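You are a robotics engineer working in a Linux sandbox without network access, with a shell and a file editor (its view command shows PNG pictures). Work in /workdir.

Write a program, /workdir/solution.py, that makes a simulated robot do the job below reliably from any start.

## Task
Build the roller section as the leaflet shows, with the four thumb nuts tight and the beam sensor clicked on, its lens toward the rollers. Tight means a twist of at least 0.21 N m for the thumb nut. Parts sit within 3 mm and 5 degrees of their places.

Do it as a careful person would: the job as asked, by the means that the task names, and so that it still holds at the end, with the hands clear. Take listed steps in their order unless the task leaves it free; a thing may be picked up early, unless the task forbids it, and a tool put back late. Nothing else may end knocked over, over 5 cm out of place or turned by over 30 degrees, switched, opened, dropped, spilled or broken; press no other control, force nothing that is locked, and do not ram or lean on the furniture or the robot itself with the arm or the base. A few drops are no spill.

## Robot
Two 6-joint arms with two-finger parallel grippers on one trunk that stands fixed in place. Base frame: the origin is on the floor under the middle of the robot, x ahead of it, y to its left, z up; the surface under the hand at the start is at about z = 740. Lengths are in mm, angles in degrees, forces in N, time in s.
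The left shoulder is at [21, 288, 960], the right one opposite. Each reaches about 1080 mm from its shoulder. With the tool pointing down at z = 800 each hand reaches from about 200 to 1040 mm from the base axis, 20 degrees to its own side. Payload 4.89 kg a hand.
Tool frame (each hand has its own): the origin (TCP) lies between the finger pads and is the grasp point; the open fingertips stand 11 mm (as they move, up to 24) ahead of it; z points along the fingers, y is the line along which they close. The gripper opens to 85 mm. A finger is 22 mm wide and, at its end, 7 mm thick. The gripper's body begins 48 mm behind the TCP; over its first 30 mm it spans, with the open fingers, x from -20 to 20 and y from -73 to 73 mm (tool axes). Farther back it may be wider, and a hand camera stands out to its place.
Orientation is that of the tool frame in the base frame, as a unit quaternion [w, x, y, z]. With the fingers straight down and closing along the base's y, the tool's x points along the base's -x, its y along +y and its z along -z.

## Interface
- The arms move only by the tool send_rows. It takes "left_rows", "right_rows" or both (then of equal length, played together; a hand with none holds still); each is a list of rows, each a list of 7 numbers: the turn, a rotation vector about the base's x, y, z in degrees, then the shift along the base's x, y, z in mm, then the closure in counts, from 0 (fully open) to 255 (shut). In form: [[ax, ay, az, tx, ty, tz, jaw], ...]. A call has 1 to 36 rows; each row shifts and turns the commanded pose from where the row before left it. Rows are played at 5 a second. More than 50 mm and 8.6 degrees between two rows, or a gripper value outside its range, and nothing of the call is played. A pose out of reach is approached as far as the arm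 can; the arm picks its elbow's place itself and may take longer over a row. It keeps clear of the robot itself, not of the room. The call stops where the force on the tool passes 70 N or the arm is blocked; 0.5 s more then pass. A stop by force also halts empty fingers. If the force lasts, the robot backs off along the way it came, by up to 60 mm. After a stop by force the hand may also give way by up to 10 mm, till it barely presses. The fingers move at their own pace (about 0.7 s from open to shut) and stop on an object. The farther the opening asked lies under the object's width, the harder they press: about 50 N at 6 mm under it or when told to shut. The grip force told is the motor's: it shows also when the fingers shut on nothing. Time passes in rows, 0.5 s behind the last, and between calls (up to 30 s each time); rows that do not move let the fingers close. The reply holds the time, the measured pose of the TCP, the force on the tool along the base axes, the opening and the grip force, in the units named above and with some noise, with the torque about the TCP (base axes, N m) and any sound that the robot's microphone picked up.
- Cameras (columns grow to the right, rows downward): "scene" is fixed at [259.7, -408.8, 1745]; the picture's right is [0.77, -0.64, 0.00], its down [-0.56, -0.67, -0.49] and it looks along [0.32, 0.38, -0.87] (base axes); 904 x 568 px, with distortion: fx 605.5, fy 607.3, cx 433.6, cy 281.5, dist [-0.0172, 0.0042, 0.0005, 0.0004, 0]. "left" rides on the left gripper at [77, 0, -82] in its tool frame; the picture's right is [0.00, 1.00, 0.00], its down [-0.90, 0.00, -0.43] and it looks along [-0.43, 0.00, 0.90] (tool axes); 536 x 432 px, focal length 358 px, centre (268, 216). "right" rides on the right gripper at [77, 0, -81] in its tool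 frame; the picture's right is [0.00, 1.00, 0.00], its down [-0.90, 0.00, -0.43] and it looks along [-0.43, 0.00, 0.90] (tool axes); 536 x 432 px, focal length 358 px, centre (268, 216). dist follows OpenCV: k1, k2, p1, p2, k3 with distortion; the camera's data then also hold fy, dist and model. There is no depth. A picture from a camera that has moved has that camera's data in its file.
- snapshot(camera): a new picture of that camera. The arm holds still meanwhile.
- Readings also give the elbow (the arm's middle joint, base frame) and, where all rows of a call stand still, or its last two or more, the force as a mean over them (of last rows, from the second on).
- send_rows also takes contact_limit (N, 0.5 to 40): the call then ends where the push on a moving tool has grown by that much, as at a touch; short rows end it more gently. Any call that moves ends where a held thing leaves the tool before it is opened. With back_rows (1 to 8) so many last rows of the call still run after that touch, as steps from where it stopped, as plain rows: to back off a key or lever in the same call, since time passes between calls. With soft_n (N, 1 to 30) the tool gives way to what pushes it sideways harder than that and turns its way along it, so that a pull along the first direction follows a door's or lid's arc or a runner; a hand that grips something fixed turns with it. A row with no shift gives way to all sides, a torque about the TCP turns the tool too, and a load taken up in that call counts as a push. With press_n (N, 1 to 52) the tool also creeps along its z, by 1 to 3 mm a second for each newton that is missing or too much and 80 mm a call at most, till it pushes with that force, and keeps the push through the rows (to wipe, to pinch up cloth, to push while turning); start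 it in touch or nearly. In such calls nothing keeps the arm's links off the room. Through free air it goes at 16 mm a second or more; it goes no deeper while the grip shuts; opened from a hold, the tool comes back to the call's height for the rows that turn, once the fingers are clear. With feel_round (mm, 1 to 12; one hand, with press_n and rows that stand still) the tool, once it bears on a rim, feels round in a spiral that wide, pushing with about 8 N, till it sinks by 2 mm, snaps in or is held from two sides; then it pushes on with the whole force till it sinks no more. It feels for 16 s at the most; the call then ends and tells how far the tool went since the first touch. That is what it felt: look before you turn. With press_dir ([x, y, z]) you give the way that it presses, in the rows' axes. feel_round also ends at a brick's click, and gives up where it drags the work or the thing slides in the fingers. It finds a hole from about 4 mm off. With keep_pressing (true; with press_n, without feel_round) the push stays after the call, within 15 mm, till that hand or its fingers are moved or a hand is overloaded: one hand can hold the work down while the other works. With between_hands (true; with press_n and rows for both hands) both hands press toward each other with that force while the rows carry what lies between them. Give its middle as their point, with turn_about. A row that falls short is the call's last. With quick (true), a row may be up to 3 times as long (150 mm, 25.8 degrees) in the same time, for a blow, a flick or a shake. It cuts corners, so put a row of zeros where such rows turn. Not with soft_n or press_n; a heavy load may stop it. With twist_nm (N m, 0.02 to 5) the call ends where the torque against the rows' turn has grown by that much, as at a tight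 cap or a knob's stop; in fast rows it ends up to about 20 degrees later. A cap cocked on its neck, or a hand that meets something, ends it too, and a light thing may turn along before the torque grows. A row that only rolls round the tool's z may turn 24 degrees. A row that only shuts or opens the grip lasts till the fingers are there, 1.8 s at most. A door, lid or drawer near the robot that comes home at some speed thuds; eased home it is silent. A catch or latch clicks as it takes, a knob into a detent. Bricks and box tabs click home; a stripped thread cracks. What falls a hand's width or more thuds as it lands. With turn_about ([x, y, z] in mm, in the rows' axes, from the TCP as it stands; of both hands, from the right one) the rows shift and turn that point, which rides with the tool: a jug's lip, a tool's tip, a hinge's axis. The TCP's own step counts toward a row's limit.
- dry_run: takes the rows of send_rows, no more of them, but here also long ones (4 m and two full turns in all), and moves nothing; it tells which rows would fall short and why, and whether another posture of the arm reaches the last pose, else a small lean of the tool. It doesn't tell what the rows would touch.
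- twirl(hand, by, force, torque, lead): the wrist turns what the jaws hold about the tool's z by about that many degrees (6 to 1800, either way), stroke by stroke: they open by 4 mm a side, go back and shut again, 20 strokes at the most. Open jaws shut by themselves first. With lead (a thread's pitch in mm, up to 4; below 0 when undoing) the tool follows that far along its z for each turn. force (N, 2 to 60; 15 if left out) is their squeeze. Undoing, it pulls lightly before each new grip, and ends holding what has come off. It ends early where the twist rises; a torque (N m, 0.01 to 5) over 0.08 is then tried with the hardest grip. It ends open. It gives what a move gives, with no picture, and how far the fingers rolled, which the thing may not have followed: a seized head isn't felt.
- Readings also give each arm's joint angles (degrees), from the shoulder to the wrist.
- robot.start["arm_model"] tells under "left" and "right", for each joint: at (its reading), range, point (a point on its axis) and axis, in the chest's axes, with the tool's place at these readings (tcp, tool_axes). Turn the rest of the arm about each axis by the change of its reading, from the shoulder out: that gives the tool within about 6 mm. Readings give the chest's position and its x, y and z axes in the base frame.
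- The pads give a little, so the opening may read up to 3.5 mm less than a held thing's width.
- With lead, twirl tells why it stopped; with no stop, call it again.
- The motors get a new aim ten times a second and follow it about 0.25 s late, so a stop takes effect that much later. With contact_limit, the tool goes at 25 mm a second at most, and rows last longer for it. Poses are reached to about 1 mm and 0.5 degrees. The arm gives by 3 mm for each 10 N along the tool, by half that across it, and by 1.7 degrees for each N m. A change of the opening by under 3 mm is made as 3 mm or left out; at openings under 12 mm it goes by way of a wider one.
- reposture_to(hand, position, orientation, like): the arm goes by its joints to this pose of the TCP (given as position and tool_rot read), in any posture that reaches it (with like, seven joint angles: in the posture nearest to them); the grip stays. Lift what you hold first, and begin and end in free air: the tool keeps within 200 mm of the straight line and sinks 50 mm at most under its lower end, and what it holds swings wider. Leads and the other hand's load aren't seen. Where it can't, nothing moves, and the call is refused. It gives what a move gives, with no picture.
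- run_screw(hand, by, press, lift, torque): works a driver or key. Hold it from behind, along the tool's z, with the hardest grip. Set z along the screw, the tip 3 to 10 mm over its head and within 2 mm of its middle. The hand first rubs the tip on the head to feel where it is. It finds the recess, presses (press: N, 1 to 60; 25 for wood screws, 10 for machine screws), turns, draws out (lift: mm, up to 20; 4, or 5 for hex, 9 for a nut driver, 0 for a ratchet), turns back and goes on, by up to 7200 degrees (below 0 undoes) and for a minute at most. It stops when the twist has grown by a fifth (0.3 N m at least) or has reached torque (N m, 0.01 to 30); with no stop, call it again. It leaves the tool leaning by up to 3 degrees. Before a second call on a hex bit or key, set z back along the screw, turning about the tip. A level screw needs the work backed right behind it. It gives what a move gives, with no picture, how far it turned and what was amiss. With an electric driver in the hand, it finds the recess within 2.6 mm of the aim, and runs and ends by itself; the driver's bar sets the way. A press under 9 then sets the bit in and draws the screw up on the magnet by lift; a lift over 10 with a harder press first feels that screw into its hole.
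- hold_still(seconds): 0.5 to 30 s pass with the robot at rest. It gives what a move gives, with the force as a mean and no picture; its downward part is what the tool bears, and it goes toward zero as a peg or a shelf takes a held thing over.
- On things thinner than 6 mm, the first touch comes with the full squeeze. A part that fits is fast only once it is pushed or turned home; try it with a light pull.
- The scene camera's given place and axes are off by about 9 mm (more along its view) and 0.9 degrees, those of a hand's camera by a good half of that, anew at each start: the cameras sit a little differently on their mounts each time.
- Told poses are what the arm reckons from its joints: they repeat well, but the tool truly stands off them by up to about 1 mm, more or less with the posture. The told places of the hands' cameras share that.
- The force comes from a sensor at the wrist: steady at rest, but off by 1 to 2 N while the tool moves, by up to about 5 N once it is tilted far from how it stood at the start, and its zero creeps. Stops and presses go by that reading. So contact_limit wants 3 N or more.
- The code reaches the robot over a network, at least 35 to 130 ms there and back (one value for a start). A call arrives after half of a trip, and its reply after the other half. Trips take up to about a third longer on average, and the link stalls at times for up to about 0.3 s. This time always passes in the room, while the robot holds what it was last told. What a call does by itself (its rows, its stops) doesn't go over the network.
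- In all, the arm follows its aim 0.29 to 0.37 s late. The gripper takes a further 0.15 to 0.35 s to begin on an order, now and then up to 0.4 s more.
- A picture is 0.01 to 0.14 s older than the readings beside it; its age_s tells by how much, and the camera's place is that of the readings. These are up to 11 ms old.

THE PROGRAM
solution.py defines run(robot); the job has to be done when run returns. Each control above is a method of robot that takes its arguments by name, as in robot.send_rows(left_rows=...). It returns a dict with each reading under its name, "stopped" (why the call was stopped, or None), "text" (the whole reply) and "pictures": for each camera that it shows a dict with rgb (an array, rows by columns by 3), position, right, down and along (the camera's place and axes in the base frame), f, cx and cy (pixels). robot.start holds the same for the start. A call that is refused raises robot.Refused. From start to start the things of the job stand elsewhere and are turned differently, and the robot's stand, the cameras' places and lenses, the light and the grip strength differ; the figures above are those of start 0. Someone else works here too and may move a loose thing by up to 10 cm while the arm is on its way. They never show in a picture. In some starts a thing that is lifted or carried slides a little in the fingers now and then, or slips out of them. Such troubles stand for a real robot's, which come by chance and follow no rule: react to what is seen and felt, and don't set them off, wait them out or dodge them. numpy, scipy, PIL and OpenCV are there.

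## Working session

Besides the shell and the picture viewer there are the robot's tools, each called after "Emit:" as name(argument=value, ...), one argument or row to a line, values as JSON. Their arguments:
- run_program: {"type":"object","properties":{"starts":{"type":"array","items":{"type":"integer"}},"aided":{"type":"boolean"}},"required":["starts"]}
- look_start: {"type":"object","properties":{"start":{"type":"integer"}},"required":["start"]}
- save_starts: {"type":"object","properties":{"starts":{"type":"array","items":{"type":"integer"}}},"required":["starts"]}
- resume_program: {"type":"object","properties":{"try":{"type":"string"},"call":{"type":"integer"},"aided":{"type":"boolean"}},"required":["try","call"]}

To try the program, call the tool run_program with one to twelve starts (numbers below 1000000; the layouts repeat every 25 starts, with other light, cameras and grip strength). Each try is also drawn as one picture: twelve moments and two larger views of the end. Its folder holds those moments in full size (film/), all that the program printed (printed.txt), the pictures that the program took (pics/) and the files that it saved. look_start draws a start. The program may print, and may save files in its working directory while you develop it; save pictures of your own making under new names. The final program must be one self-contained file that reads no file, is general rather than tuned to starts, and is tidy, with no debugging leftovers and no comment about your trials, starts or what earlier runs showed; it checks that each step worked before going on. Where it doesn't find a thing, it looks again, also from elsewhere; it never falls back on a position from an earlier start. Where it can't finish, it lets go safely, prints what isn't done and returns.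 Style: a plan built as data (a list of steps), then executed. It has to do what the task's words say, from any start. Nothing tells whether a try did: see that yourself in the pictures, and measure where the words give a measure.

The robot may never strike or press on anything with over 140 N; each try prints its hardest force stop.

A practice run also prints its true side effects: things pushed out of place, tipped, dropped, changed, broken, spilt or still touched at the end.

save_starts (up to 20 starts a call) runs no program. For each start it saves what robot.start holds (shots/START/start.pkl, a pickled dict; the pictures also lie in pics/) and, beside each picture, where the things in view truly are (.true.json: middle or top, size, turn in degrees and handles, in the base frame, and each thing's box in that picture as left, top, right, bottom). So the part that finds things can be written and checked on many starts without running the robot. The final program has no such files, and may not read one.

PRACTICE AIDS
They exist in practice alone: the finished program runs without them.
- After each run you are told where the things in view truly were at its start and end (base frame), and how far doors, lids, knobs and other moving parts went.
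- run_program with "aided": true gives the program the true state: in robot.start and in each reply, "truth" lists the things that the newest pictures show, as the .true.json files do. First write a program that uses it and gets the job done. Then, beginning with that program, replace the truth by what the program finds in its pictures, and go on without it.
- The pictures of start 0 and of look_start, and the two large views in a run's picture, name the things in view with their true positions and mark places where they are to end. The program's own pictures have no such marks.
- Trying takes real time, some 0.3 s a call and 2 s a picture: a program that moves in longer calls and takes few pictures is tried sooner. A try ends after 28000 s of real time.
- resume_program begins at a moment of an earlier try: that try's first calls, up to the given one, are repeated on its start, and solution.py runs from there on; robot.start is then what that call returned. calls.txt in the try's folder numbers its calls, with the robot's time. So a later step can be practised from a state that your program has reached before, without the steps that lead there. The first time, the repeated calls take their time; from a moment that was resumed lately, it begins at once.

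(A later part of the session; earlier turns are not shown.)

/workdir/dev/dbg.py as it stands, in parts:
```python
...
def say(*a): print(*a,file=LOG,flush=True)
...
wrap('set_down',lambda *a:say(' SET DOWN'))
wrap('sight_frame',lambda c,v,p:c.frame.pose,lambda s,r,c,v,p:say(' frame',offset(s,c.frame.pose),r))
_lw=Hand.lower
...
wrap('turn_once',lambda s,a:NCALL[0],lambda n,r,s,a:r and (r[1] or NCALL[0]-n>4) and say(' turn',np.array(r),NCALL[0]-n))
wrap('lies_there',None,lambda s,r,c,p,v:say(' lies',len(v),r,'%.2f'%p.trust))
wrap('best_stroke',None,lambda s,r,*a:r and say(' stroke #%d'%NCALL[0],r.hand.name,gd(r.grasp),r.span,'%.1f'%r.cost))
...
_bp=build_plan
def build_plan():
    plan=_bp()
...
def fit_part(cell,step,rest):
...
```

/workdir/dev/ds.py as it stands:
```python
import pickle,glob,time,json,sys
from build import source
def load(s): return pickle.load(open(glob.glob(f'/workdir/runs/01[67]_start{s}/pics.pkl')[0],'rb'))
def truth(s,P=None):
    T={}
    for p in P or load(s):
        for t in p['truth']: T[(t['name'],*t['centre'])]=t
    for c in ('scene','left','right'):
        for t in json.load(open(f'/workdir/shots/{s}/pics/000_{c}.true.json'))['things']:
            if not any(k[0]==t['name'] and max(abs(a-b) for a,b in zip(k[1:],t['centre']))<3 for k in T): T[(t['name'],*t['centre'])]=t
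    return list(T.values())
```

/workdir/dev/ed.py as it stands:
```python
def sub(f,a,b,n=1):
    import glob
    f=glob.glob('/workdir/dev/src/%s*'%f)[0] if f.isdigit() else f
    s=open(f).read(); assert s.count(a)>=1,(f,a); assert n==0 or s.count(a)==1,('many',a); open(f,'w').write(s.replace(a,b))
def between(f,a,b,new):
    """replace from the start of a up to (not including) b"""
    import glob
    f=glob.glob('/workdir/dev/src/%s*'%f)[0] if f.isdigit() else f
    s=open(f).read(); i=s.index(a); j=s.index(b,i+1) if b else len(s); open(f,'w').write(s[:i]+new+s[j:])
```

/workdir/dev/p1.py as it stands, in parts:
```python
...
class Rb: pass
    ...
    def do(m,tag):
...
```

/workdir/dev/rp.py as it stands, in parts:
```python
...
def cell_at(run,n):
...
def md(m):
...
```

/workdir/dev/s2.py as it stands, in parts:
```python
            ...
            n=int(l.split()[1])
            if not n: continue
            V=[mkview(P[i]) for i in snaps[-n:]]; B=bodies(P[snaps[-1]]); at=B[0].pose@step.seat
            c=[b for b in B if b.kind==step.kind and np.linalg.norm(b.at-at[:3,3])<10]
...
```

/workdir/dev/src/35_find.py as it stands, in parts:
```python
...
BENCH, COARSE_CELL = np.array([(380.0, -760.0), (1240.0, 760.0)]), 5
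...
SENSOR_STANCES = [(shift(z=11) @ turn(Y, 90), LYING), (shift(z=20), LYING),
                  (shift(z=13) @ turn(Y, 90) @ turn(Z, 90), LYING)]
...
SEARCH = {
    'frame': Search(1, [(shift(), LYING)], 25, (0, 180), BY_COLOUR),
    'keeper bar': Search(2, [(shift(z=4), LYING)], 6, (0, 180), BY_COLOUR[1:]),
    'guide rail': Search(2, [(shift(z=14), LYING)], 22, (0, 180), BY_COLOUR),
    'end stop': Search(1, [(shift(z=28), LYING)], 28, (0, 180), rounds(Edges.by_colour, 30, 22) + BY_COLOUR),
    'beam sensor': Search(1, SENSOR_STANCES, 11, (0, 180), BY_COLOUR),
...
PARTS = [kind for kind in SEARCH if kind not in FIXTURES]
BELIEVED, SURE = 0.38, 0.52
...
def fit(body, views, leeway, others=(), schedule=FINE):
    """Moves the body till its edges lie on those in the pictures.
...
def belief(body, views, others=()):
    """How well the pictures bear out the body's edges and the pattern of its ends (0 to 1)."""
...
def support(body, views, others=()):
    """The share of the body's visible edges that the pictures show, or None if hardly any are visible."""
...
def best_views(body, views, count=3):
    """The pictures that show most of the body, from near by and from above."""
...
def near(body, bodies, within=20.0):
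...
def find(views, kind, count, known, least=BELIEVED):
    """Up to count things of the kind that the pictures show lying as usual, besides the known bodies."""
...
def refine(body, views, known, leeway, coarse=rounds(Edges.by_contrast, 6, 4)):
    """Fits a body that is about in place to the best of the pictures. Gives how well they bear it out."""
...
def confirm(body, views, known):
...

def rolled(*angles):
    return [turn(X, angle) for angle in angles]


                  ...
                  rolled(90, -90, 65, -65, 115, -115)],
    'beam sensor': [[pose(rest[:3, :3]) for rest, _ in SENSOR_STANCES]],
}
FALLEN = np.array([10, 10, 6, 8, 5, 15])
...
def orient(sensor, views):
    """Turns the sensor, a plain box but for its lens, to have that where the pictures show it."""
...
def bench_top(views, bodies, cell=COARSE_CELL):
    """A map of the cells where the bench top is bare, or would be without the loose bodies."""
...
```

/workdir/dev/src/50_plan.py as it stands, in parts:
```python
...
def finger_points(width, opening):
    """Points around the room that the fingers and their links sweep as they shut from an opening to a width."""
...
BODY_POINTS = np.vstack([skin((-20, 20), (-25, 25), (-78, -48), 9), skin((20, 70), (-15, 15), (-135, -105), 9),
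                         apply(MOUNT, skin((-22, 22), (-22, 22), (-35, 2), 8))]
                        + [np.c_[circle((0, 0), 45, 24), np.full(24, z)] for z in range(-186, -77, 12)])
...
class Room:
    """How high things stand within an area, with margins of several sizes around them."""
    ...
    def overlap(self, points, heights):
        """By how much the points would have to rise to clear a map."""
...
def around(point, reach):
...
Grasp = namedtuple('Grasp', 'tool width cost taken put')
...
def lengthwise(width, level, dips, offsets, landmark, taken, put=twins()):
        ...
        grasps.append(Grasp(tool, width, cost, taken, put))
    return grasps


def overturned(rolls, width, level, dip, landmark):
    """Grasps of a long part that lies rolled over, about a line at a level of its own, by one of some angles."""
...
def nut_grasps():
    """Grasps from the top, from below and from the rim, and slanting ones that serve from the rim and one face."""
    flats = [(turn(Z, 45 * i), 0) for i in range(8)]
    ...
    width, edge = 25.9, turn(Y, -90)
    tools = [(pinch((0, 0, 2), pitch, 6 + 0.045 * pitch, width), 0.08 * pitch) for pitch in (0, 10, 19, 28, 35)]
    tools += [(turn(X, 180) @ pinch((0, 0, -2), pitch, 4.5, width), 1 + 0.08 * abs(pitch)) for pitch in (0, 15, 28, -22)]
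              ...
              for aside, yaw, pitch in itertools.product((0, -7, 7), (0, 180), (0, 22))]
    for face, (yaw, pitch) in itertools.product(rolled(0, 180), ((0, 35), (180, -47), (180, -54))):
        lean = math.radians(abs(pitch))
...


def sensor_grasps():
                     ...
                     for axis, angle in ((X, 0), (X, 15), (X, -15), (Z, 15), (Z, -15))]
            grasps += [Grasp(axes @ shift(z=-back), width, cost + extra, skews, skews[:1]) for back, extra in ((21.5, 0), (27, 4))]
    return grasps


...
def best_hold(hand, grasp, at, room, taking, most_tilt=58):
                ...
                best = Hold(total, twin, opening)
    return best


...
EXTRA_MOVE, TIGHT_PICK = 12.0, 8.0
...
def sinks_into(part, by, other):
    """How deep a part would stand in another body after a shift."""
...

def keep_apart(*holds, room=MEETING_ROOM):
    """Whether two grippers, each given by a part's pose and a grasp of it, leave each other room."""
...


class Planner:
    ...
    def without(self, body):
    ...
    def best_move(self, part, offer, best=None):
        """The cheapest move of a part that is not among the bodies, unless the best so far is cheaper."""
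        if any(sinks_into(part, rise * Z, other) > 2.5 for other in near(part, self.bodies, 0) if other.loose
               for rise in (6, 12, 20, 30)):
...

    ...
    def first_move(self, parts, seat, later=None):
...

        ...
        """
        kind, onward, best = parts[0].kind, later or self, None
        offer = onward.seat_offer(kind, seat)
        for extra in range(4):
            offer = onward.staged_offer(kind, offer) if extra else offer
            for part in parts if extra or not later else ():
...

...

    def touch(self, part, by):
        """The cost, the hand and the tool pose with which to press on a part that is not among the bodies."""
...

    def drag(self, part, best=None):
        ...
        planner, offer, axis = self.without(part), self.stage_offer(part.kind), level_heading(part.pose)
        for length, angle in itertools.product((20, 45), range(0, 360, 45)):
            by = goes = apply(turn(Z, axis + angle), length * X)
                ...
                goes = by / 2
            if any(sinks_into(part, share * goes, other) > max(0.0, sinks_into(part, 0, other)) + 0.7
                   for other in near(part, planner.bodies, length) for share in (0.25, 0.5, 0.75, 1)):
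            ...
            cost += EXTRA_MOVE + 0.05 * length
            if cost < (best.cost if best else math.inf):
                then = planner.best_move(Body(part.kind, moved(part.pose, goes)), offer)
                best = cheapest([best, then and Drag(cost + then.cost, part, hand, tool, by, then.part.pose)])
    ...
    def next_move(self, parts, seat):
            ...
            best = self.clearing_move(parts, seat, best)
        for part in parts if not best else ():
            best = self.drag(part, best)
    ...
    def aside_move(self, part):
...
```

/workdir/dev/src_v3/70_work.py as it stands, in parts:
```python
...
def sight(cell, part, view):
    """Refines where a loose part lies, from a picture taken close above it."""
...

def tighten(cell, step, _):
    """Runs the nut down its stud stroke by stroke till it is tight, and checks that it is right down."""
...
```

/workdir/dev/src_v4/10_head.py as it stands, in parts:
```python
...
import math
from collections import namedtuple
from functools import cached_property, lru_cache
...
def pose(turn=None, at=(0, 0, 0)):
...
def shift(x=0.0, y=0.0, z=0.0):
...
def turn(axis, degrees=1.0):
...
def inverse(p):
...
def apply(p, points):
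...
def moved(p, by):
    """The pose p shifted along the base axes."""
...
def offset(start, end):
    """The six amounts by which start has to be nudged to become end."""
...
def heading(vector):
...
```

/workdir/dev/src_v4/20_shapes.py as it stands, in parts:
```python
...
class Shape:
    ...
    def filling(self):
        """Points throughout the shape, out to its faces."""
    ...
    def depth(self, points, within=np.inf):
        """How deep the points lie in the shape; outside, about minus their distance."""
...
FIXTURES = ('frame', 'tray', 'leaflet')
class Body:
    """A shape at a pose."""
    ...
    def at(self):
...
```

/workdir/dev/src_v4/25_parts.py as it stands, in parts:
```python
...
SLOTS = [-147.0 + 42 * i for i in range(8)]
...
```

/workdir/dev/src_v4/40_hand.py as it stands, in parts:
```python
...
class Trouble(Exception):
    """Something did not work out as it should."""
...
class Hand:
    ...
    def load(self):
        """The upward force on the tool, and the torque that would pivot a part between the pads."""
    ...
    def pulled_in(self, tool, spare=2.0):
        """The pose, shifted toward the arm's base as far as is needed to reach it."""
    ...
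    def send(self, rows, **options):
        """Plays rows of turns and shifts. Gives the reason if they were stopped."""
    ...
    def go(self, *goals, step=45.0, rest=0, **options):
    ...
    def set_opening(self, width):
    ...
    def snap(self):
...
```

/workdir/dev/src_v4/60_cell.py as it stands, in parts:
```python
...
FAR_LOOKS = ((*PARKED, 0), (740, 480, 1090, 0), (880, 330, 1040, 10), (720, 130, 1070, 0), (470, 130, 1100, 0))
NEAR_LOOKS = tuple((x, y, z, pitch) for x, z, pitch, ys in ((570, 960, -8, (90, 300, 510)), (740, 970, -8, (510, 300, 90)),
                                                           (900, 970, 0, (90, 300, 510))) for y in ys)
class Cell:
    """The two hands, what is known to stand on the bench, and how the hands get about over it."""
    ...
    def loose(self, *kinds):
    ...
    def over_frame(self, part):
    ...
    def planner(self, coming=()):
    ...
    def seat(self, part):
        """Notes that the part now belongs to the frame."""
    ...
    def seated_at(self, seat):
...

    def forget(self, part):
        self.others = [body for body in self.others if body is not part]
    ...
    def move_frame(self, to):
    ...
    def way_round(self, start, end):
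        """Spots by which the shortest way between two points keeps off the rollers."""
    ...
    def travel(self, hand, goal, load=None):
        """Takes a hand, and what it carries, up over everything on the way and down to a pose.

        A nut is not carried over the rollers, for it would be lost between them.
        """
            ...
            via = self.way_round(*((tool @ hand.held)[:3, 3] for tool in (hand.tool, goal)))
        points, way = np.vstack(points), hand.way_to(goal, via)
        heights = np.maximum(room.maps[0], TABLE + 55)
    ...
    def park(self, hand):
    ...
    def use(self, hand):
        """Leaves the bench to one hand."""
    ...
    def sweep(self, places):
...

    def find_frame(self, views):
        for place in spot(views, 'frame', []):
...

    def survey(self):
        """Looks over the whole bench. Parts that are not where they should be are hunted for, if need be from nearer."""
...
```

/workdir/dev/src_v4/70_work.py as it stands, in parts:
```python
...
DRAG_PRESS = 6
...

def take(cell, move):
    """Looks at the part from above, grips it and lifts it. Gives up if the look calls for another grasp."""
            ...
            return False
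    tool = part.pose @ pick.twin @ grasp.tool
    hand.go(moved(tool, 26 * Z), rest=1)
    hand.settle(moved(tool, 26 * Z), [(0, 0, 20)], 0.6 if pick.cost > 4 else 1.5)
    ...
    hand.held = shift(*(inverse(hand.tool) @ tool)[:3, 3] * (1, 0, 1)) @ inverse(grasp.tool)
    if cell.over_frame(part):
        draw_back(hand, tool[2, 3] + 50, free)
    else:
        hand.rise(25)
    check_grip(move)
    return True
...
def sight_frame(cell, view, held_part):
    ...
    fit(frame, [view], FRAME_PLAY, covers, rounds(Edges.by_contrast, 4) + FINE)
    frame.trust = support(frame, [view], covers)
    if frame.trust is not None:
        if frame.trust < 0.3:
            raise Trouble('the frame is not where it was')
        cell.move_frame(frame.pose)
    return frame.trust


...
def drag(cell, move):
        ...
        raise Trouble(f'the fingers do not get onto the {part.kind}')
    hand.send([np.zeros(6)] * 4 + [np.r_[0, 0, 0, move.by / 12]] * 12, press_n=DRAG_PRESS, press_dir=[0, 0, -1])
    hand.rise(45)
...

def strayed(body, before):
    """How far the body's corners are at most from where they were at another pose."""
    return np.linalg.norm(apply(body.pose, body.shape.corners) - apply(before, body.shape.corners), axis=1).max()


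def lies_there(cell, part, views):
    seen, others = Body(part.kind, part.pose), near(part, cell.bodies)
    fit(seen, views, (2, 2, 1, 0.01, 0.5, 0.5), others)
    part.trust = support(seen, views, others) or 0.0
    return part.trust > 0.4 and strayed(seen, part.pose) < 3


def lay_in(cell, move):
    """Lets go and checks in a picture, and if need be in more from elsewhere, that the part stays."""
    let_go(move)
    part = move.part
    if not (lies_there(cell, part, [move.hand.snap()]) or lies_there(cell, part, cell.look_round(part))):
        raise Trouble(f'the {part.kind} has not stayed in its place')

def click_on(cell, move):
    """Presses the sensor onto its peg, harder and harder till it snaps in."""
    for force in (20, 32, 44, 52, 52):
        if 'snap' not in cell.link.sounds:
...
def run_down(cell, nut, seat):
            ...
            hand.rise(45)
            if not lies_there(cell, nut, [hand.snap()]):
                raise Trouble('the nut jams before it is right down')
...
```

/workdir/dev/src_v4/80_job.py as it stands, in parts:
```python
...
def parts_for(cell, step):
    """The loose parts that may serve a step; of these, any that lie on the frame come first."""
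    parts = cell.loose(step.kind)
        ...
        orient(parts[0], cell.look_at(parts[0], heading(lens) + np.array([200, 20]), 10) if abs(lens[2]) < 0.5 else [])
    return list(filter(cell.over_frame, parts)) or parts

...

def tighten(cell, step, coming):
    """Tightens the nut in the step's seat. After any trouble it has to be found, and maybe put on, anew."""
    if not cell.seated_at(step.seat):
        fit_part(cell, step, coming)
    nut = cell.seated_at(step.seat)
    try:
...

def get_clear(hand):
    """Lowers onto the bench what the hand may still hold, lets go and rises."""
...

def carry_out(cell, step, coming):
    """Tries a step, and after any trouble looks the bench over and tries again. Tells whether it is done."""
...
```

```bash
cd /workdir/dev; cat > fx2.py <<'EOF'
from ed import *
# --- checks of parts that lie somewhere
between('70','def strayed(','def lay_in(','')
sub('35','''def rolled(*angles):''','''def strayed(body, before):
    """How far the body's corners are at most from where they were at another pose."""
    return np.linalg.norm(apply(body.pose, body.shape.corners) - apply(before, body.shape.corners), axis=1).max()


def lies_there(part, views, known):
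    """Whether the pictures show a part within 3 mm of where it is taken to be."""
    seen, own, others = Body(part.kind, part.pose), best_views(part, views), near(part, known)
    fit(seen, own, (2, 2, 1, 0.01, 0.5, 0.5), others)
    part.trust = max((support(seen, own, others) or 0) - 0.3, belief(seen, own, others))
    return part.trust > 0.42 and strayed(seen, part.pose) < 3


def rolled(*angles):''')
between('70','''    part = move.part
    if not (lies_there(cell''','\n\ndef click_on','''    if not cell.stays(move.part, [move.hand.snap()]):
        raise Trouble(f'the {move.part.kind} has not stayed in its place')
''')
sub('70',"if not lies_there(cell, nut, [hand.snap()]):","if not cell.stays(nut, [hand.snap()]):")
sub('60','''    def find_frame(self, views):''','''    def stays(self, part, views):
        """Whether a part shows in its place: in the pictures, or else in more from all round it."""
        return lies_there(part, views, self.bodies) or lies_there(part, self.look_round(part), self.bodies)

    def find_frame(self, views):''')
sub('60','''    def forget(self, part):''','''    def locked_in(self, part):
        return any(sinks_into(part, 10 * Z, other) > 2 for other in self.seats if other is not part)

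    def forget(self, part):''')
between('60','    def survey(self):',None,'''    def hunt_all(self, views):
        for kind in PARTS:
            while self.missing(kind) and self.hunt(kind, views):
                pass

    def survey(self):
        """Looks over the whole bench and hunts, if need be from nearer, for parts that are not where they were."""
        views, first = self.sweep(FAR_LOOKS), self.top is None
        if first:
            views += self.calibrate_cameras(views)
        else:
            self.follow_frame(views)
        for body in list(self.others):
            if body not in self.seats and confirm(body, views, self.bodies) < BELIEVED:
                self.forget(body)
        for kind in filter(self.missing, SEARCH if first else FIXTURES):
            self.others += find(views, kind, self.missing(kind), self.bodies)
        self.hunt_all(views)
        gone = [part for part in self.seats if not (self.locked_in(part) or self.stays(part, views))]
        for part in gone:
            self.forget(part)
        if gone:
            self.hunt_all(views)
        if any(map(self.missing, PARTS)):
            views += self.sweep(NEAR_LOOKS)
            self.hunt_all(views)
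        for sensor in self.loose('beam sensor'):
            orient(sensor, views)
        self.top = bench_top(views, self.others)
''')
# --- carrying
between('60','        A nut is not carried','        points, way = np.vstack','''        There is room for the load to slide and pivot in the fingers. Small parts go round the rollers,
        between which they would be lost if they fell.
        """
        room = Room([body for body in self.bodies if body is not load], BENCH, (22.0,), 4.0)
        points, via = [finger_points(0, round(hand.width)), BODY_POINTS], ()
        if load:
            own, slide = np.vstack([load.shape.corners, load.shape.filling[::7]]), 60 * load.shape.long
            for side in (-1, 1):
                points += [apply(hand.held @ shift(side * slide), own), apply(turn(Y, side * 9) @ hand.held, own)]
        if load and not load.shape.long:
            via = self.way_round(*((tool @ hand.held)[:3, 3] for tool in (hand.tool, goal)))
''')
# --- sensor
sub('35',"""    'beam sensor': [[pose(rest[:3, :3]) for rest, _ in SENSOR_STANCES]],""",
"""    'beam sensor': [[lean @ pose(rest[:3, :3]) for rest, _ in SENSOR_STANCES
                     for lean in (*rolled(0, 35, -35), turn(Y, 30), turn(Y, -30))]],""")
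between('50','''            grasps += [Grasp(axes @ shift(z=-back)''','    return grasps\n\n\n@lru','''            taken = skews if width < 30 else skews[:1]
            grasps += [Grasp(axes @ shift(z=-back), width, cost + extra, taken, skews[:1])
                       for back, extra in ((21.5, 0), (27, 4))]
''')
sub('50',"((0, 35), (180, -47), (180, -54))","((0, 38), (180, -47), (180, -54))")
sub('50',"and slanting ones that serve from the rim and one face.","and slanting ones that tip it from its rim onto a face.")
# --- planning
sub('50',"""        kind, onward, best = parts[0].kind, later or self, None
""","""        kind, onward, best = parts[0].kind, later or self, None
        if len(parts) == 1:
            onward = onward.without(parts[0])
""")
sub('50',"        for part in parts if not best else ():","        for part in parts if not (best and best.pick.cost < 2 * TIGHT_PICK) else ():")
sub('50','''def keep_apart(''','''def slides_freely(part, by, others):
    """Whether a part can be shifted without running into one of the others."""
    return all(sinks_into(part, share * by, other) < max(0.0, sinks_into(part, 0, other)) + 0.7
               for other in near(part, others, np.linalg.norm(by)) for share in (0.25, 0.5, 0.75, 1))


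def lies_under(part, others):
    return any(sinks_into(part, rise * Z, other) > max(0.0, sinks_into(part, 0, other)) + 2.5
               for other in near(part, others, 0) if other.kind != 'tray' for rise in range(6, 50, 6))


def way_out(part, fingers, others):
    """The shortest shift of a gripped part after which it lies under nothing and can be lifted."""
    if lies_under(part, others):
        room, along = Room(others, around(part.at, 400)), part.pose[:3, 0]
        ways = [along, -along, *(apply(turn(Z, heading(along) + angle), X) for angle in range(0, 360, 45))]
        for length, way in itertools.product((8, 16, 26, 40, 60, 85), ways):
            by = length * way + Z
            if (slides_freely(part, by, others) and room.overlap(fingers + by, room.maps[-1]) < 0
                    and not lies_under(Body(part.kind, moved(part.pose, by)), others)):
                return by
    return np.zeros(3)


def keep_apart(''')
between('50','''        if any(sinks_into(part, rise * Z, other) > 2.5 for other in near(part, self.bodies, 0)''','''            return best
        for (i, grasp)''','''        if lies_under(part, [other for other in self.bodies if other.loose]):
''')
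between('50','''            if any(sinks_into(part, share * goes''','''                continue
            cost, hand, tool = planner''','''            if not slides_freely(part, goes, planner.bodies):
''')
# --- taking
between('70','def take(cell, move):','''    tool = part.pose @ pick.twin @ grasp.tool
    hand.go(moved(tool, 26''','''def sight(cell, move):
    """Brings the open fingers over the part and finds just how it lies, if need be in pictures from all round it."""
    hand, part, before = move.hand, move.part, move.part.pose

    def approach():
        cell.use(hand)
        hand.set_opening(move.pick.opening)
        cell.travel(hand, hand.pulled_in(moved(part.pose @ move.pick.twin @ move.grasp.tool, 65 * Z)))

    approach()
    if confirm(part, [hand.snap()], cell.bodies) < 0.3:
        part.pose = before
        if refine(part, cell.look_round(part), cell.bodies, FALLEN / 3) < BELIEVED:
            raise Trouble(f'the {part.kind} is not where it was')
        if strayed(part, before) < 8:
            approach()


def take(cell, move):
    """Looks at the part, grips it and lifts it. Gives up if the look calls for another grasp."""
    hand, part, grasp, pick = move.hand, move.part, move.grasp, move.pick
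    before, others = part.pose, [body for body in cell.bodies if body is not part]
    sight(cell, move)
    if strayed(part, before) > 2.5:
        room, same = Room(others, around(part.at, 400)), grasp._replace(taken=[(pick.twin, 0)])
        if best_hold(hand, same, part.pose, room, True).cost > pick.cost + 6:
            return False
''')
sub('70','''    if cell.over_frame(part):
        draw_back''','''    if cell.over_frame(part):
        aside = way_out(part, apply(tool, finger_points(grasp.width, round(grasp.width))), others)
        if aside.any():
            hand.go(moved(hand.tool, aside), step=4, rest=1, contact_limit=10)
        draw_back''')
sub('70','''    frame.trust = support(frame, [view], covers)
    if frame.trust is not None:
        if frame.trust < 0.3:
            raise Trouble('the frame is not where it was')
        cell.move_frame(frame.pose)
    return frame.trust
''','''    share = support(frame, [view], covers)
    if share is not None:
        if share < 0.3:
            raise Trouble('the frame is not where it was')
        cell.move_frame(frame.pose)
''')
sub('80','''    """The loose parts that may serve a step; of these, any that lie on the frame come first."""''','''    """The loose parts that may serve a step, or just one of them if it lies on the frame."""''')
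sub('80','''    return list(filter(cell.over_frame, parts)) or parts''','''    lying_on = sorted(filter(cell.over_frame, parts), key=lambda part: -part.at[2])
    return [part for part in lying_on if sits_in(cell, part, step)] or lying_on[:1] or parts''')
EOF
python3 fx2.py; sed -n '/^def sight(/,/^def sight_in_hand/p' src/70_work.py
```

```text
def sight(cell, move):
    """Brings the open fingers over the part and finds just how it lies, if need be in pictures from all round it."""
    hand, part, before = move.hand, move.part, move.part.pose

    def approach():
        cell.use(hand)
        hand.set_opening(move.pick.opening)
        cell.travel(hand, hand.pulled_in(moved(part.pose @ move.pick.twin @ move.grasp.tool, 65 * Z)))

    approach()
    if confirm(part, [hand.snap()], cell.bodies) < 0.3:
        part.pose = before
        if refine(part, cell.look_round(part), cell.bodies, FALLEN / 3) < BELIEVED:
            raise Trouble(f'the {part.kind} is not where it was')
        if strayed(part, before) < 8:
            approach()


def take(cell, move):
    """Looks at the part, grips it and lifts it. Gives up if the look calls for another grasp."""
    hand, part, grasp, pick = move.hand, move.part, move.grasp, move.pick
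    before, others = part.pose, [body for body in cell.bodies if body is not part]
    sight(cell, move)
    if strayed(part, before) > 2.5:
        room, same = Room(others, around(part.at, 400)), grasp._replace(taken=[(pick.twin, 0)])
        if best_hold(hand, same, part.pose, room, True).cost > pick.cost + 6:
            return False
    tool = part.pose @ pick.twin @ grasp.tool
    hand.go(moved(tool, 26 * Z), rest=1)
    hand.settle(moved(tool, 26 * Z), [(0, 0, 20)], 0.6 if pick.cost > 4 else 1.5)
    free = hand.load
    if hand.lower(tool[2, 3], 6) < 2.5:
        hand.grip(0)
    if not holds(move):
        hand.failed_at.append(tool)
        hand.grip(pick.opening)
        raise Trouble(f'the fingers do not get round the {part.kind}')
    hand.held = shift(*(inverse(hand.tool) @ tool)[:3, 3] * (1, 0, 1)) @ inverse(grasp.tool)
    if cell.over_frame(part):
        aside = way_out(part, apply(tool, finger_points(grasp.width, round(grasp.width))), others)
        if aside.any():
            hand.go(moved(hand.tool, aside), step=4, rest=1, contact_limit=10)
        draw_back(hand, tool[2, 3] + 50, free)
    else:
        hand.rise(25)
    check_grip(move)
    return True


def sight_in_hand(move, view):
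```

```bash
cd /workdir/dev; cat > fx3.py <<'EOF'
from ed import *
sub('70','''        if strayed(part, before) < 8:
            approach()
''','''        approach()
''')
sub('50','''def slides_freely(part, by, others):''','''def slides_freely(part, by, others, play):''')
sub('50','''sinks_into(part, 0, other)) + 0.7
''','''sinks_into(part, 0, other)) + play
''')
sub('50','slides_freely(part, goes, planner.bodies)','slides_freely(part, goes, planner.bodies, 0.7)')
between('50','        ways = [along, -along','    return np.zeros(3)','''        ways = [along * np.sign(along[2]), *(apply(turn(Z, heading(along) + angle), X) for angle in range(0, 360, 45))]
        for play, length, way in itertools.product((1, 2.5), (8, 16, 26, 40, 60, 85), ways):
            by = length * way
            if (room.overlap(fingers + by, room.maps[-1]) < play and slides_freely(part, by, others, play)
                    and not lies_under(Body(part.kind, moved(part.pose, by)), others)):
                return by + 3 * way
''')
# --- the executor
sub('80','''def build_plan():''','''def look_over(cell, *_):
    cell.survey()


def build_plan():''')
between('80','    return [\n        *(fitting','def get_clear','''    return [
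        looking('parts found'),
        *(fitting(f'lane roller in slot {slot}', 'lane roller', x, 0, 36, 90)
          for slot, x in enumerate(SLOTS, 1) if slot != BRAKE_SLOT),
        fitting(f'brake roller in slot {BRAKE_SLOT}', 'brake roller', SLOTS[BRAKE_SLOT - 1], 0, 36, 90),
        *(step._replace(title=f'{step.title} within reach', action=fetch_early) for step in (stop, sensor)),
        looking('rollers checked'),
        *(fitting(f'{side} keeper bar', 'keeper bar', 0, y, 50) for side, y in sides),
        *(fitting(f'{side} guide rail', 'guide rail', 0, y, 68) for side, y in sides),
        *(step for nut in nuts for step in (nut, nut._replace(title=f'{nut.title} tight', action=tighten))),
        stop,
        sensor,
        looking('section checked'),
    ]


''')
sub('80','''    sides = (('far\'''','''    def looking(title):
        return Step(title, look_over, None, None, None)

    sides = (('far\'''')
between('80','def carry_out(',None,'''def open_steps(cell, plan, done):
    """The steps that are still to do. A step is open again if its part has left its seat."""
    done -= {step.title for step in plan if step.action in (fit_part, tighten) and not cell.seated_at(step.seat)}
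    return [step for step in plan if step.title not in done]


def execute(cell, plan):
    """Takes the steps in turn. After any trouble it looks the bench over and goes on. Gives the steps left undone."""
    done, failures, in_doubt = set(), Counter(), False
    while (steps := open_steps(cell, plan, done)) and failures[steps[0].title] < ATTEMPTS:
        step = steps[0]
        try:
            if in_doubt:
                for hand in cell.hands:
                    get_clear(hand)
                if step.action is not look_over:
                    cell.survey()
                in_doubt = False
            else:
                step.action(cell, step, steps[1:])
                done.add(step.title)
        except Trouble as trouble:
            print(f'{step.title}: {trouble}')
            failures[step.title] += 1
            in_doubt = True
    return steps


def run(robot):
    cell = Cell(robot)
    undone = [step.title for step in execute(cell, build_plan()) if step.action in (fit_part, tighten)]
    print('Not done: ' + ', '.join(undone) if undone else 'The roller section is built.')
    for hand in cell.hands:
        try:
            get_clear(hand)
            cell.park(hand)
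        except Trouble as trouble:
            print(f'The {hand.name} hand is not parked: {trouble}')
''')
sub('80','''def tighten(cell, step, coming):''','''def tighten(cell, step, _):''')
sub('80','''    if not cell.seated_at(step.seat):
        fit_part(cell, step, coming)
''','')
sub('10','from collections import namedtuple','from collections import Counter, namedtuple')
sub('dbg.py',"lambda s,r,c,p,v:say(' lies',len(v),r,'%.2f'%p.trust))","lambda s,r,p,v,k:(len(v)<8 or not r) and say(' lies',p.kind[:5],len(v),r,'%.2f'%p.trust))")
sub('dbg.py',"say(' frame',offset(s,c.frame.pose),r))","say(' frame',offset(s,c.frame.pose)))\nwrap('way_out',None,lambda s,r,p,f,o:(r.any() or lies_under(p,o)) and say(' WAY OUT',r))")
EOF
python3 fx3.py; python3 lint.py | grep -v unused; ./lg 032_start2 | grep -n "STEP\|MOVE\|DROPPED\|RESULT\|PRINT" | tail -42
```

```text
attr? part sum 519
long lines 23 of 2178
279:STEP #760 near right thumb nut
280:PRINT near right thumb nut: no loose thumb nut is to be seen
289:STEP #849 near right thumb nut
294:MOVE #870 t2049 thumb nut [891. -71. 753.] -> [ 575. -205.  753.] STAGE up [-0. -1.  0.] [-1.  0.  0.] right -3/90 roll-1 cost26 pk0.9 o32 pl0.1 o27
298:DROPPED thumb nut row 5 of 16 at [ 769. -171.  858.]
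300:PRINT near right thumb nut: forced drop
309:STEP #969 near right thumb nut
310:MOVE #969 t2302 thumb nut [ 889. -109.  753.] -> [ 575. -205.  753.] STAGE up [-0.  1.  0.] [-1.  0.  0.] right -3/90 roll-0 cost31 pk5.2 o23 pl0.1 o27
317:MOVE #982 t2339 thumb nut [ 575. -205.  753.] -> [680. -40. 830.] seat right 1/35 roll0 cost6 pk1.4 o42 pl1.2 o37
326:RESULT near right thumb nut True 877s
331:STEP #1053 end stop
332:MOVE #1053 t2472 end stop [977.  77. 768.] -> [763. -89. 784.] seat left 12/0 roll15 cost7 pk4.8 o40 pl1.3 o29
336:DROPPED end stop row 14 of 22 at [781. -65. 912.]
338:PRINT end stop: forced drop
345:STEP #1139 end stop
357:PRINT end stop: the part sticks on its way back
364:STEP #1225 end stop
376:PRINT end stop: the part sticks on its way back
383:STEP #1311 end stop
395:PRINT end stop: the part sticks on its way back
403:STEP #1405 end stop
415:PRINT end stop: the part sticks on its way back
416:RESULT end stop False 862s
417:STEP #1415 beam sensor
419:MOVE #1418 t3343 beam sensor [914.  58. 751.] -> [575. 270. 750.] STAGE up [-1. -0.  0.] [-1.  0.  0.] left 1/90 roll-0 cost31 pk0.3 o56 pl0.1 o51
423:DROPPED beam sensor row 12 of 18 at [569. 270. 867.]
425:PRINT beam sensor: forced drop
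434:STEP #1509 beam sensor
436:MOVE #1514 t3572 end stop [768. -77. 797.] -> [ 620. -165.  749.] STAGE up [ 0. -1. -0.] [0. 1. 0.] right 35/0 roll1 cost4 pk0.4 o72 pl0.1 o66
447:PRINT beam sensor: the part sticks on its way back
453:STEP #1593 beam sensor
455:MOVE #1598 t3748 end stop [768. -77. 797.] -> [ 655. -410.  749.] STAGE up [ 0. -1. -0.] [0. 1. 0.] right 35/0 roll2 cost6 pk1.4 o72 pl0.1 o66
466:PRINT beam sensor: the part sticks on its way back
473:STEP #1685 beam sensor
475:MOVE #1690 t3948 end stop [766. -77. 797.] -> [ 620. -165.  749.] STAGE up [ 0. -1. -0.] [0. 1. 0.] right 35/0 roll1 cost5 pk1.4 o71 pl0.1 o66
486:PRINT beam sensor: the part sticks on its way back
491:STEP #1731 beam sensor
493:MOVE #1736 t4065 end stop [ 766. -102.  789.] -> [ 620. -165.  749.] STAGE up [ 0.1 -1.  -0.2] [0. 1. 0.] right 33/90 roll10 cost5 pk0.3 o75 pl0.1 o66
508:MOVE #1760 t4128 beam sensor [619. 291. 752.] -> [570. 205. 760.] STAGE up [1. 0. 0.] [0. 0. 1.] left -1/-45 roll-1 cost16 pk1.2 o42 pl0.9 o37
516:MOVE #1777 t4169 beam sensor [570. 205. 760.] -> [851. 262. 806.] seat left 0/0 roll-0 cost1 pk0.0 o42 pl0.4 o37
525:RESULT beam sensor True 869s
526:PRINT The roller section is built.
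```

```bash
cd /workdir/dev; cat > w1.py <<'EOF'
from rp import *
import time
for run,n in eval(sys.argv[1]):
    c,_=cell_at(run,n)
    for part in c.loose(*PARTS):
        if c.over_frame(part):
            others=[b for b in c.bodies if b is not part]; F=inverse(c.frame.pose)
            m=c.planner().aside_move(part); t0=time.time()
            if not m or isinstance(m,Drag): print(run,n,part.kind,md(m)); continue
            tool=part.pose@m.pick.twin@m.grasp.tool
            w=way_out(part,apply(tool,finger_points(m.grasp.width,round(m.grasp.width))),others)
            print(run,n,part.kind,(F@part.pose)[:3,3].round(),(F@part.pose)[:3,0],'under',lies_under(part,others),[o.kind for o in others if lies_under(part,[o])],'out',F[:3,:3]@w,md(m),'%.1fs'%(time.time()-t0))
    print('locked',[(b.kind[:5],c.locked_in(b)) for b in c.seats])
EOF
./lg 032_start15 | grep -n "STEP\|MOVE\|DROPPED\|RESULT\|PRINT" | sed -n 8,30p; python3 w1.py "[('032_start2',1139),('032_start2',1225),('032_start2',1685)]"
```

```text
41:STEP #115 lane roller in slot 3
42:MOVE #115 t266 lane roller [647. 557. 752.] -> [846.  93. 776.] seat left 20/0 roll0 cost5 pk0.1 o41 pl2.9 o32
52:STEP #130 lane roller in slot 4
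53:MOVE #130 t307 lane roller [ 731. -271.  759.] -> [842.  51. 776.] seat right 20/0 roll0 cost5 pk0.1 o41 pl3.5 o32
63:STEP #146 lane roller in slot 5
64:MOVE #146 t339 lane roller [ 909. -295.  764.] -> [838.  10. 776.] seat right 20/0 roll0 cost5 pk0.4 o41 pl3.4 o32
74:STEP #161 lane roller in slot 7
75:MOVE #161 t368 lane roller [994. 354. 752.] -> [830. -74. 776.] seat left 19/12 roll-0 cost4 pk0.5 o41 pl0.8 o36
85:STEP #177 lane roller in slot 8
86:MOVE #177 t400 lane roller [1011.  110.  752.] -> [ 826. -116.  776.] seat left 40/12 roll16 cost16 pk7.5 o38 pl2.8 o29
90:DROPPED lane roller row 12 of 22 at [842. -40. 884.]
92:PRINT lane roller in slot 8: forced drop
97:STEP #216 lane roller in slot 8
98:MOVE #216 t487 lane roller [870. -52. 782.] -> [ 826. -116.  776.] seat right 39/12 roll-3 cost8 pk2.3 o37 pl3.8 o32
114:RESULT lane roller in slot 8 True 156s
115:STEP #235 brake roller in slot 6
116:MOVE #235 t556 brake roller [ 984. -311.  752.] -> [834. -32. 776.] seat right 19/12 roll-0 cost7 pk0.8 o41 pl4.2 o29
121:PRINT brake roller in slot 6: the brake roller is not between the fingers
127:STEP #274 brake roller in slot 6
128:MOVE #274 t631 brake roller [851.  -8. 782.] -> [831.   1. 776.] seat right 50/0 roll-5 cost7 pk1.0 o42 pl4.3 o29
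145:PRINT brake roller in slot 6: the brake roller sits askew in the fingers
150:STEP #327 brake roller in slot 6
151:MOVE #327 t753 brake roller [ 801. -509.  753.] -> [841.   7. 776.] seat right 20/0 roll-0 cost7 pk0.1 o41 pl4.3 o29
032_start2 1139 end stop [160.  11.  56.] [-0.45 -0.89  0.03] under False [] out [0. 0. 0.] end stop [775. -75. 797.] -> [ 620. -165.  749.] right 35/0 cost 5 pk 1.3 0.5s
locked [('guide', True), ('thumb', False), ('thumb', False), ('thumb', False), ('brake', False), ('lane ', False), ('lane ', False), ('lane ', False), ('lane ', False), ('lane ', False), ('lane ', False), ('lane ', False), ('keepe', True), ('keepe', True), ('guide', True), ('thumb', False)]
032_start2 1225 end stop [160.   9.  57.] [-0.49 -0.87  0.03] under True ['thumb nut'] out [10.58  3.   -0.01] end stop [772. -75. 797.] -> [ 620. -165.  749.] right 35/0 cost 5 pk 1.4 1.1s
locked [('guide', True), ('thumb', False), ('thumb', False), ('thumb', False), ('brake', False), ('lane ', False), ('lane ', False), ('lane ', False), ('lane ', False), ('lane ', False), ('lane ', False), ('lane ', False), ('keepe', True), ('keepe', True), ('guide', True), ('thumb', False)]
032_start2 1685 end stop [162.   3.  57.] [-0.61 -0.79  0.04] under False [] out [0. 0. 0.] end stop [766. -77. 797.] -> [ 620. -165.  749.] right 35/0 cost 5 pk 1.4 0.5s
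locked [('guide', True), ('thumb', False), ('thumb', False), ('thumb', False), ('brake', False), ('lane ', False), ('lane ', False), ('lane ', False), ('lane ', False), ('lane ', False), ('lane ', False), ('lane ', False), ('keepe', True), ('keepe', True), ('guide', True), ('thumb', False)]
```

```bash
cd /workdir/dev; cat > fx4.py <<'EOF'
from ed import *
sub('60','sinks_into(part, 10 * Z, other) > 2 for','sinks_into(part, 12 * Z, other) > 1 for')
sub('50','''        if lies_under(part, [other for other in self.bodies if other.loose]):
''','''        if lies_under(part, [other for other in self.bodies if other.loose], -2.5):
''')
between('50','def lies_under(','def way_out','''def lies_under(part, others, margin=2.5):
    """Whether a part would come within a margin of something above it, if it were lifted."""
    own = apply(part.pose, np.vstack([part.shape.filling, part.shape.corners]))
    for other in near(part, others, 0):
        now, *later = (other.shape.depth(apply(inverse(other.pose), own + rise * Z), 8) for rise in range(0, 50, 6))
        if other.kind != 'tray' and (np.max(later, 0) > np.maximum(-margin, now + 2.5)).any():
            return True
    return False


''')
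EOF
python3 fx4.py; python3 w1.py "[('032_start2',1139),('032_start2',1225),('032_start2',1685),('032_start15',216),('032_start15',274)]" | cut -c1-220; grep -h "^STEP" ../runs/032_start{0,1,6,9,14,18}/log.txt | wc -l
```

```text
032_start2 1139 end stop [160.  11.  56.] [-0.45 -0.89  0.03] under True ['guide rail', 'thumb nut'] out [10.45  3.43 -0.01] end stop [775. -75. 797.] -> [ 620. -165.  749.] right 35/0 cost 5 pk 1.3 0.8s
locked [('guide', True), ('thumb', False), ('thumb', False), ('thumb', False), ('brake', True), ('lane ', True), ('lane ', True), ('lane ', True), ('lane ', True), ('lane ', True), ('lane ', True), ('lane ', True), ('kee
032_start2 1225 end stop [160.   9.  57.] [-0.49 -0.87  0.03] under True ['thumb nut'] out [10.58  3.   -0.01] end stop [772. -75. 797.] -> [ 620. -165.  749.] right 35/0 cost 5 pk 1.4 0.7s
locked [('guide', True), ('thumb', False), ('thumb', False), ('thumb', False), ('brake', True), ('lane ', True), ('lane ', True), ('lane ', True), ('lane ', True), ('lane ', True), ('lane ', True), ('lane ', True), ('kee
032_start2 1685 end stop [162.   3.  57.] [-0.61 -0.79  0.04] under True ['thumb nut'] out [-8.68  6.75  0.02] end stop [766. -77. 797.] -> [ 620. -165.  749.] right 35/0 cost 5 pk 1.4 1.5s
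locked [('guide', True), ('thumb', False), ('thumb', False), ('thumb', False), ('brake', True), ('lane ', True), ('lane ', True), ('lane ', True), ('lane ', True), ('lane ', True), ('lane ', True), ('lane ', True), ('kee
032_start15 216 lane roller [79. 38. 42.] [-0.25 -0.88 -0.4 ] under False [] out [0. 0. 0.] lane roller [870. -52. 782.] -> [ 800. -505.  752.] right 39/12 cost 6 pk 2.3 0.1s
locked [('lane ', False), ('lane ', False), ('lane ', False), ('lane ', False), ('lane ', False), ('lane ', False)]
032_start15 274 brake roller [71. 20. 43.] [-0.58 -0.7  -0.42] under True ['lane roller'] out [24.88 30.07 18.04] brake roller [851.  -8. 782.] -> [ 800. -505.  752.] right 50/0 cost 4 pk 1.0 2.4s
locked [('lane ', False), ('lane ', False), ('lane ', False), ('lane ', False), ('lane ', False), ('lane ', False), ('lane ', False)]
180
```

```bash
cd /workdir/dev; export OMP_NUM_THREADS=1 OPENBLAS_NUM_THREADS=1; (python3 p2.py 'thumb nut' 10 3 > /tmp/p2a.txt 2>&1; python3 p2.py 'beam sensor' 6 3 >> /tmp/p2a.txt 2>&1) & awk 'length>120{print FILENAME":"FNR": "$0}' src/*.py; cat p1.py; wait; cat /tmp/p2a.txt
```

```text
src/25_parts.py:72:     'tray': Shape([box((-90, 90), (-100, 100), (0, 4.5))] + [box(x, (-100, 100), (4.5, 28)) for x in ((-90, -78), (78, 90))]),
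src/30_view.py:33:     'thumb nut': lambda light, red, gold: ramp(-light - 2 * (red + gold), -0.75, -0.45) * ramp(red + gold, -0.45, -0.32),
src/30_view.py:155:         self.lengthwise = np.abs(self.ways[:, 0]) > 0.7 if body.shape.long else (doubled * doubled.sum().conj()).real > 0
src/30_view.py:190:             group, shiny = (end * points[:, 0] >= 0.76 * abs(end) * shape.high[0] for points in (self.local, shape.shiny))
src/35_find.py:149:         hits += list((edges.weight * (np.abs(edges.miss) < 0.8 + 0.3 * np.linalg.norm(edges.slope, axis=1)))[edges.counted])
src/35_find.py:226:     return refine(body, views, known, (3, 3, 3, 1, 1.5, 3) if body.kind.endswith('roller') else (3, 3, 0.3, 0.1, 0.1, 10))
src/35_find.py:272:     return Body(kind, moved(place @ turn(Y, -math.degrees(math.atan(slopes[best]))) @ inverse(place) @ at, needs[best] * Z))
src/40_hand.py:83:         return float(np.interp(stretch, (780, 806, 816), (0, 1.3, 6))) + 0.004 * abs(roll) + 0.004 * max(0, crossing + 100)
src/50_plan.py:57:         return max(self.overlap(apply(tool, BODY_POINTS), self.maps[0]), self.overlap(hand.posture(tool).joints, self.wide))
src/50_plan.py:61:         return next((cost for cost, heights in zip((0, 1, 3, 8), self.maps) if self.overlap(points, heights) < 0), math.inf)
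src/50_plan.py:101:     grasps = lengthwise(width, 0, ((dip, 0, 2), (dip - 3.5, 0, 6)), (-35, 0, 35, 53, 67), landmark, twins((11, 22), level))
src/50_plan.py:121:     tools += [(turn(X, 180) @ pinch((0, 0, -2), pitch, 4.5, width), 1 + 0.08 * abs(pitch)) for pitch in (0, 15, 28, -22)]
src/50_plan.py:122:     tools += [(edge @ flat(1.8 + aside, 0, 0, yaw) @ pinch((0, 0, 0), pitch, 8, width), 2 + 0.4 * abs(aside) + 0.08 * pitch)
src/50_plan.py:155:                                + overturned((90, -90), 13.8, 7, 6.3, STUD_X) + overturned((180,), 15.8, 7, 5.3, STUD_X)),
src/50_plan.py:186:             total = cost + penalty + room.tightness(apply(tool, finger_points(grasp.width, opening))) * (1 if taking else 0.4)
src/50_plan.py:250:     first, second = (apply(at @ grasp.tool, np.vstack([finger_points(grasp.width, grasp.width + 2 * RELAY_GAP), BODY_POINTS]))
src/50_plan.py:402:         """A drag after which the part is easier to grip, unless the best so far is cheaper. A roller rolls half the way."""
src/60_cell.py:8: NEAR_LOOKS = tuple((x, y, z, pitch) for x, z, pitch, ys in ((570, 960, -8, (90, 300, 510)), (740, 970, -8, (510, 300, 90)),
src/70_work.py:227:     if not keep_apart((giver.tool @ inverse(move.grasp.tool), move.grasp), (part.pose @ twin, grasp), room=MEETING_ROOM / 2):
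src/70_work.py:301:                 strokes.append(Stroke(cost + costs[passed].max() + 10 / count, hand, grasp, phases[first], 22.5 * count))
from ds import *
exec(source(59))
np.set_printoptions(precision=1, suppress=True, linewidth=170)
M=pickle.load(open('mounts.pkl','rb'))
R=pickle.load(open('found.pkl','rb'))
class Rb: pass
TOPS=pickle.load(open('tops.pkl','rb'))
def world(s):
    rb=Rb(); rb.start=pickle.load(open(f'../shots/{s}/start.pkl','rb')); link=Link(rb)
    B=[Body('frame',M[s,'left','f'])]+[Body(r[1],r[4]) for r in R if r[0]==s]
    for t in truth(s):
        if t['name']=='lane roller' and min(np.linalg.norm(b.at-t['centre']) for b in B)>10: B.append(Body('lane roller',flat(*t['centre'],t['yaw'])))
    return [Hand(link,'left'),Hand(link,'right')],B
SEATS=[('lane roller',flat(x,0,36,90)) for i,x in enumerate(SLOTS) if i!=5]+[('brake roller',flat(SLOTS[5],0,36,90))]
SEATS+=[(k,flat(0,y,z,0)) for k,z in(('keeper bar',50),('guide rail',68)) for y in(SIDE_Y,-SIDE_Y)]
SEATS+=[('thumb nut',flat(x,y,90,0)) for x in(-126,126) for y in(SIDE_Y,-SIDE_Y)]+[('end stop',flat(174,0,43.5,90)),('beam sensor',flat(-177,84.5,66,180))]
def gd(g): return '%d/%d'%(-(g.tool@shift(z=20))[0,3],round(math.degrees(math.atan2(g.tool[0,2],-g.tool[2,2]))))
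if __name__=='__main__':
  for s in eval(sys.argv[1]):
    H,B=world(s); F=B[0].pose; out=[]; t0=time.time()
    bench=TOPS[s]
    def do(m,tag):
        t=m.part.pose@m.pick.twin@m.grasp.tool
        if (m.cost>9 or tag) and not(tag=='stage ' and 'beam' in m.part.kind and m.pick.cost<4): out.append('%s%s %.0f(%s %s pk%.0f o%d pl%.0f)'%(tag,m.part.kind[:4],m.cost,m.hand.name[0],gd(m.grasp) if 'beam' not in m.part.kind else 'w%d t%d'%(m.grasp.width,math.degrees(math.acos(-t[2,2]))),m.pick.cost,m.pick.opening,m.place.cost)+(str(m.goal[:2,3].round()) if tag else ''))
        m.part.pose=m.goal
    for n,(kind,seat) in enumerate(SEATS):
        if n==8:
            for j in (16,17):
                k=SEATS[j][0]; goal=F@SEATS[j][1]; part=[b for b in B if b.kind==k]
                later=Planner(H,B+[Body(a,F@b) for a,b in SEATS[8:j]],bench)
                m=later.first_move(part,goal)
                if not m or m.pick.cost>6:
                    m=Planner(H,B,bench).first_move(part,goal,later)
                    if m: do(m,'early ')
                    else: out.append('NOEARLY '+k)
        goal=F@seat
        for it in range(5):
            loose=[b for b in B if b.kind==kind and b.loose]; pl=Planner(H,B,bench)
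            m=pl.next_move(loose,goal)
            if not m: out.append('NO %s %s'%(kind[:4],loose[0].at.round())); loose[0].pose=goal; loose[0].loose=False; break
            do(m,'' if m.goal is goal else 'stage ' if m.part.kind==kind else 'clear ')
            if m.goal is goal: m.part.loose=False; break
    print(s,'%.0fs'%(time.time()-t0),'; '.join(out),flush=True)
7 thumb [-323. -107.   13.] [0. 1. 0.] seat6/2 0s
2 thumb [-32.  85.  95.] [0. 1. 0.] seat7/3 0s
6 thumb [-113.  -78.  110.] [0. 1. 0.] seat10/4 0s
4 thumb [-215. -123.   36.] [ 0.  0. -1.] stage29/4 seat6/1 1s
18 thumb [-344.   40.   17.] [0. 1. 0.] stage21/0 seat6/1 1s
12 thumb [ 271. -147.   13.] [0. 1. 0.] seat6/2 0s
4 thumb [524. -43.  13.] [0. 1. 0.] seat7/1 0s
13 thumb [-183. -121.   13.] [0. 1. 0.] seat13/7 0s
13 thumb [141. -38.  61.] [0. 1. 0.] seat9/3 0s
18 thumb [-238.   48.   41.] [0. 1. 0.] stage21/0 seat6/1 1s
7 beam  [-158.  124.   10.] [1. 0. 0.] NONE 13s
2 beam  [-26. 145.  11.] [1. 0. 0.] NONE 15s
4 beam  [-177.  149.   11.] [1. 0. 0.] stage17/1 seat2/0 3s
2 beam  [-169.  143.   20.] [ 0.  0. -1.] stage42/8 stage15/1 seat1/0 17s
3 beam  [-123.  186.   11.] [-1.  0.  0.] stage30/1 stage15/1 seat1/0 11s
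13 beam  [-204.  125.   11.] [-1.  0.  0.] stage29/0 stage16/1 seat2/0 13s
```

```bash
cd /workdir/dev; cat > fx5.py <<'EOF'
from ed import *
sub('50',"for pitch in (0, 10, 19, 28, 35)]","for pitch in (0, 10, 19, 26, 31)]")
sub('50',"itertools.product((20, 45), range(0, 360, 45))","itertools.product((20, 45, 80, 130), range(0, 360, 45))")
sub('50',"            if cost < (best.cost if best else math.inf):\n                then = planner","            if cost < (best.cost if best else math.inf) and self.on_top(part.at + goes):\n                then = planner")
sub('50','''    def touch(self, part, by):''','''    def on_top(self, point):
        """Whether a point lies over the bench, well away from its edges."""
        i, j = ((point[:2] - BENCH[0]) / COARSE_CELL).astype(int)
        return min(i, j) > 4 and self.top[i - 4:i + 5, j - 4:j + 5].sum() > 40

    def touch(self, part, by):''')
sub('70','''    hand.send([np.zeros(6)] * 4 + [np.r_[0, 0, 0, move.by / 12]] * 12, press_n=DRAG_PRESS, press_dir=[0, 0, -1])''',
'''    count = min(32, 6 + int(np.linalg.norm(move.by) / 5))
    hand.send([np.zeros(6)] * 4 + [np.r_[0, 0, 0, move.by / count]] * count, press_n=DRAG_PRESS, press_dir=[0, 0, -1])''')
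sub('p1.py',"    def do(m,tag):\n","    def do(m,tag):\n        if isinstance(m,Drag): out.append('drag %s %.0f'%(m.part.kind[:4],m.cost)); m.part.pose=m.goal; return\n")
EOF
python3 fx5.py;  export OMP_NUM_THREADS=1 OPENBLAS_NUM_THREADS=1; python3 p2.py 'thumb nut' 16 3 > /tmp/p2a.txt 2>&1 & python3 p2.py 'beam sensor' 12 3 ; wait; cat /tmp/p2a.txt
```

```text
7 beam  [-158.  124.   10.] [1. 0. 0.] NONE 13s
2 beam  [-26. 145.  11.] [1. 0. 0.] NONE 15s
4 beam  [-177.  149.   11.] [1. 0. 0.] stage17/1 seat2/0 3s
2 beam  [-169.  143.   20.] [ 0.  0. -1.] stage42/8 stage15/1 seat1/0 17s
3 beam  [-123.  186.   11.] [-1.  0.  0.] stage30/1 stage15/1 seat1/0 10s
13 beam  [-204.  125.   11.] [-1.  0.  0.] stage29/0 stage16/1 seat2/0 11s
13 beam  [-163.  159.   11.] [-1.  0.  0.] stage29/0 stage15/1 seat1/0 11s
18 beam  [-171.  129.   13.] [0. 1. 0.] NONE 14s
2 beam  [-195.   33.   11.] [-1.  0.  0.] NONE 14s
13 beam  [-298.  188.   11.] [1. 0. 0.] stage18/2 seat2/0 3s
10 beam  [-184.  160.   12.] [0. 1. 0.] drag19 stage18/1 seat1/0 13s
13 beam  [-232.   94.   20.] [ 0.  0. -1.] drag18 stage32/2 stage15/1 seat1/0 27s
7 thumb [-323. -107.   13.] [0. 1. 0.] stage20/1 seat1/0 1s
2 thumb [-32.  85.  95.] [0. 1. 0.] stage22/3 seat1/0 1s
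6 thumb [-113.  -78.  110.] [0. 1. 0.] stage25/4 seat1/0 1s
4 thumb [-215. -123.   36.] [ 0.  0. -1.] stage42/4 stage20/1 seat1/0 4s
18 thumb [-344.   40.   17.] [0. 1. 0.] stage26/4 seat2/0 1s
12 thumb [ 271. -147.   13.] [0. 1. 0.] stage20/1 seat1/0 1s
4 thumb [524. -43.  13.] [0. 1. 0.] stage21/1 seat1/0 1s
13 thumb [-183. -121.   13.] [0. 1. 0.] stage27/7 seat2/0 1s
13 thumb [141. -38.  61.] [0. 1. 0.] stage25/5 seat1/0 1s
18 thumb [-238.   48.   41.] [0. 1. 0.] stage36/0 stage21/1 seat2/0 3s
2 thumb [  41. -138.    8.] [ 0.  0. -1.] stage40/1 stage20/1 seat1/0 3s
2 thumb [  35. -153.   13.] [0. 1. 0.] stage38/1 stage20/1 seat1/0 3s
13 thumb [432.   3.  13.] [0. 1. 0.] stage23/1 seat2/0 1s
10 thumb [-420. -114.    8.] [ 0.  0. -1.] stage42/1 stage22/1 seat2/0 3s
13 thumb [-59. -79.  90.] [ 0.  0. -1.] stage45/4 stage21/2 seat1/0 4s
10 thumb [103. 111.  13.] [0. 1. 0.] NONE 3s
```

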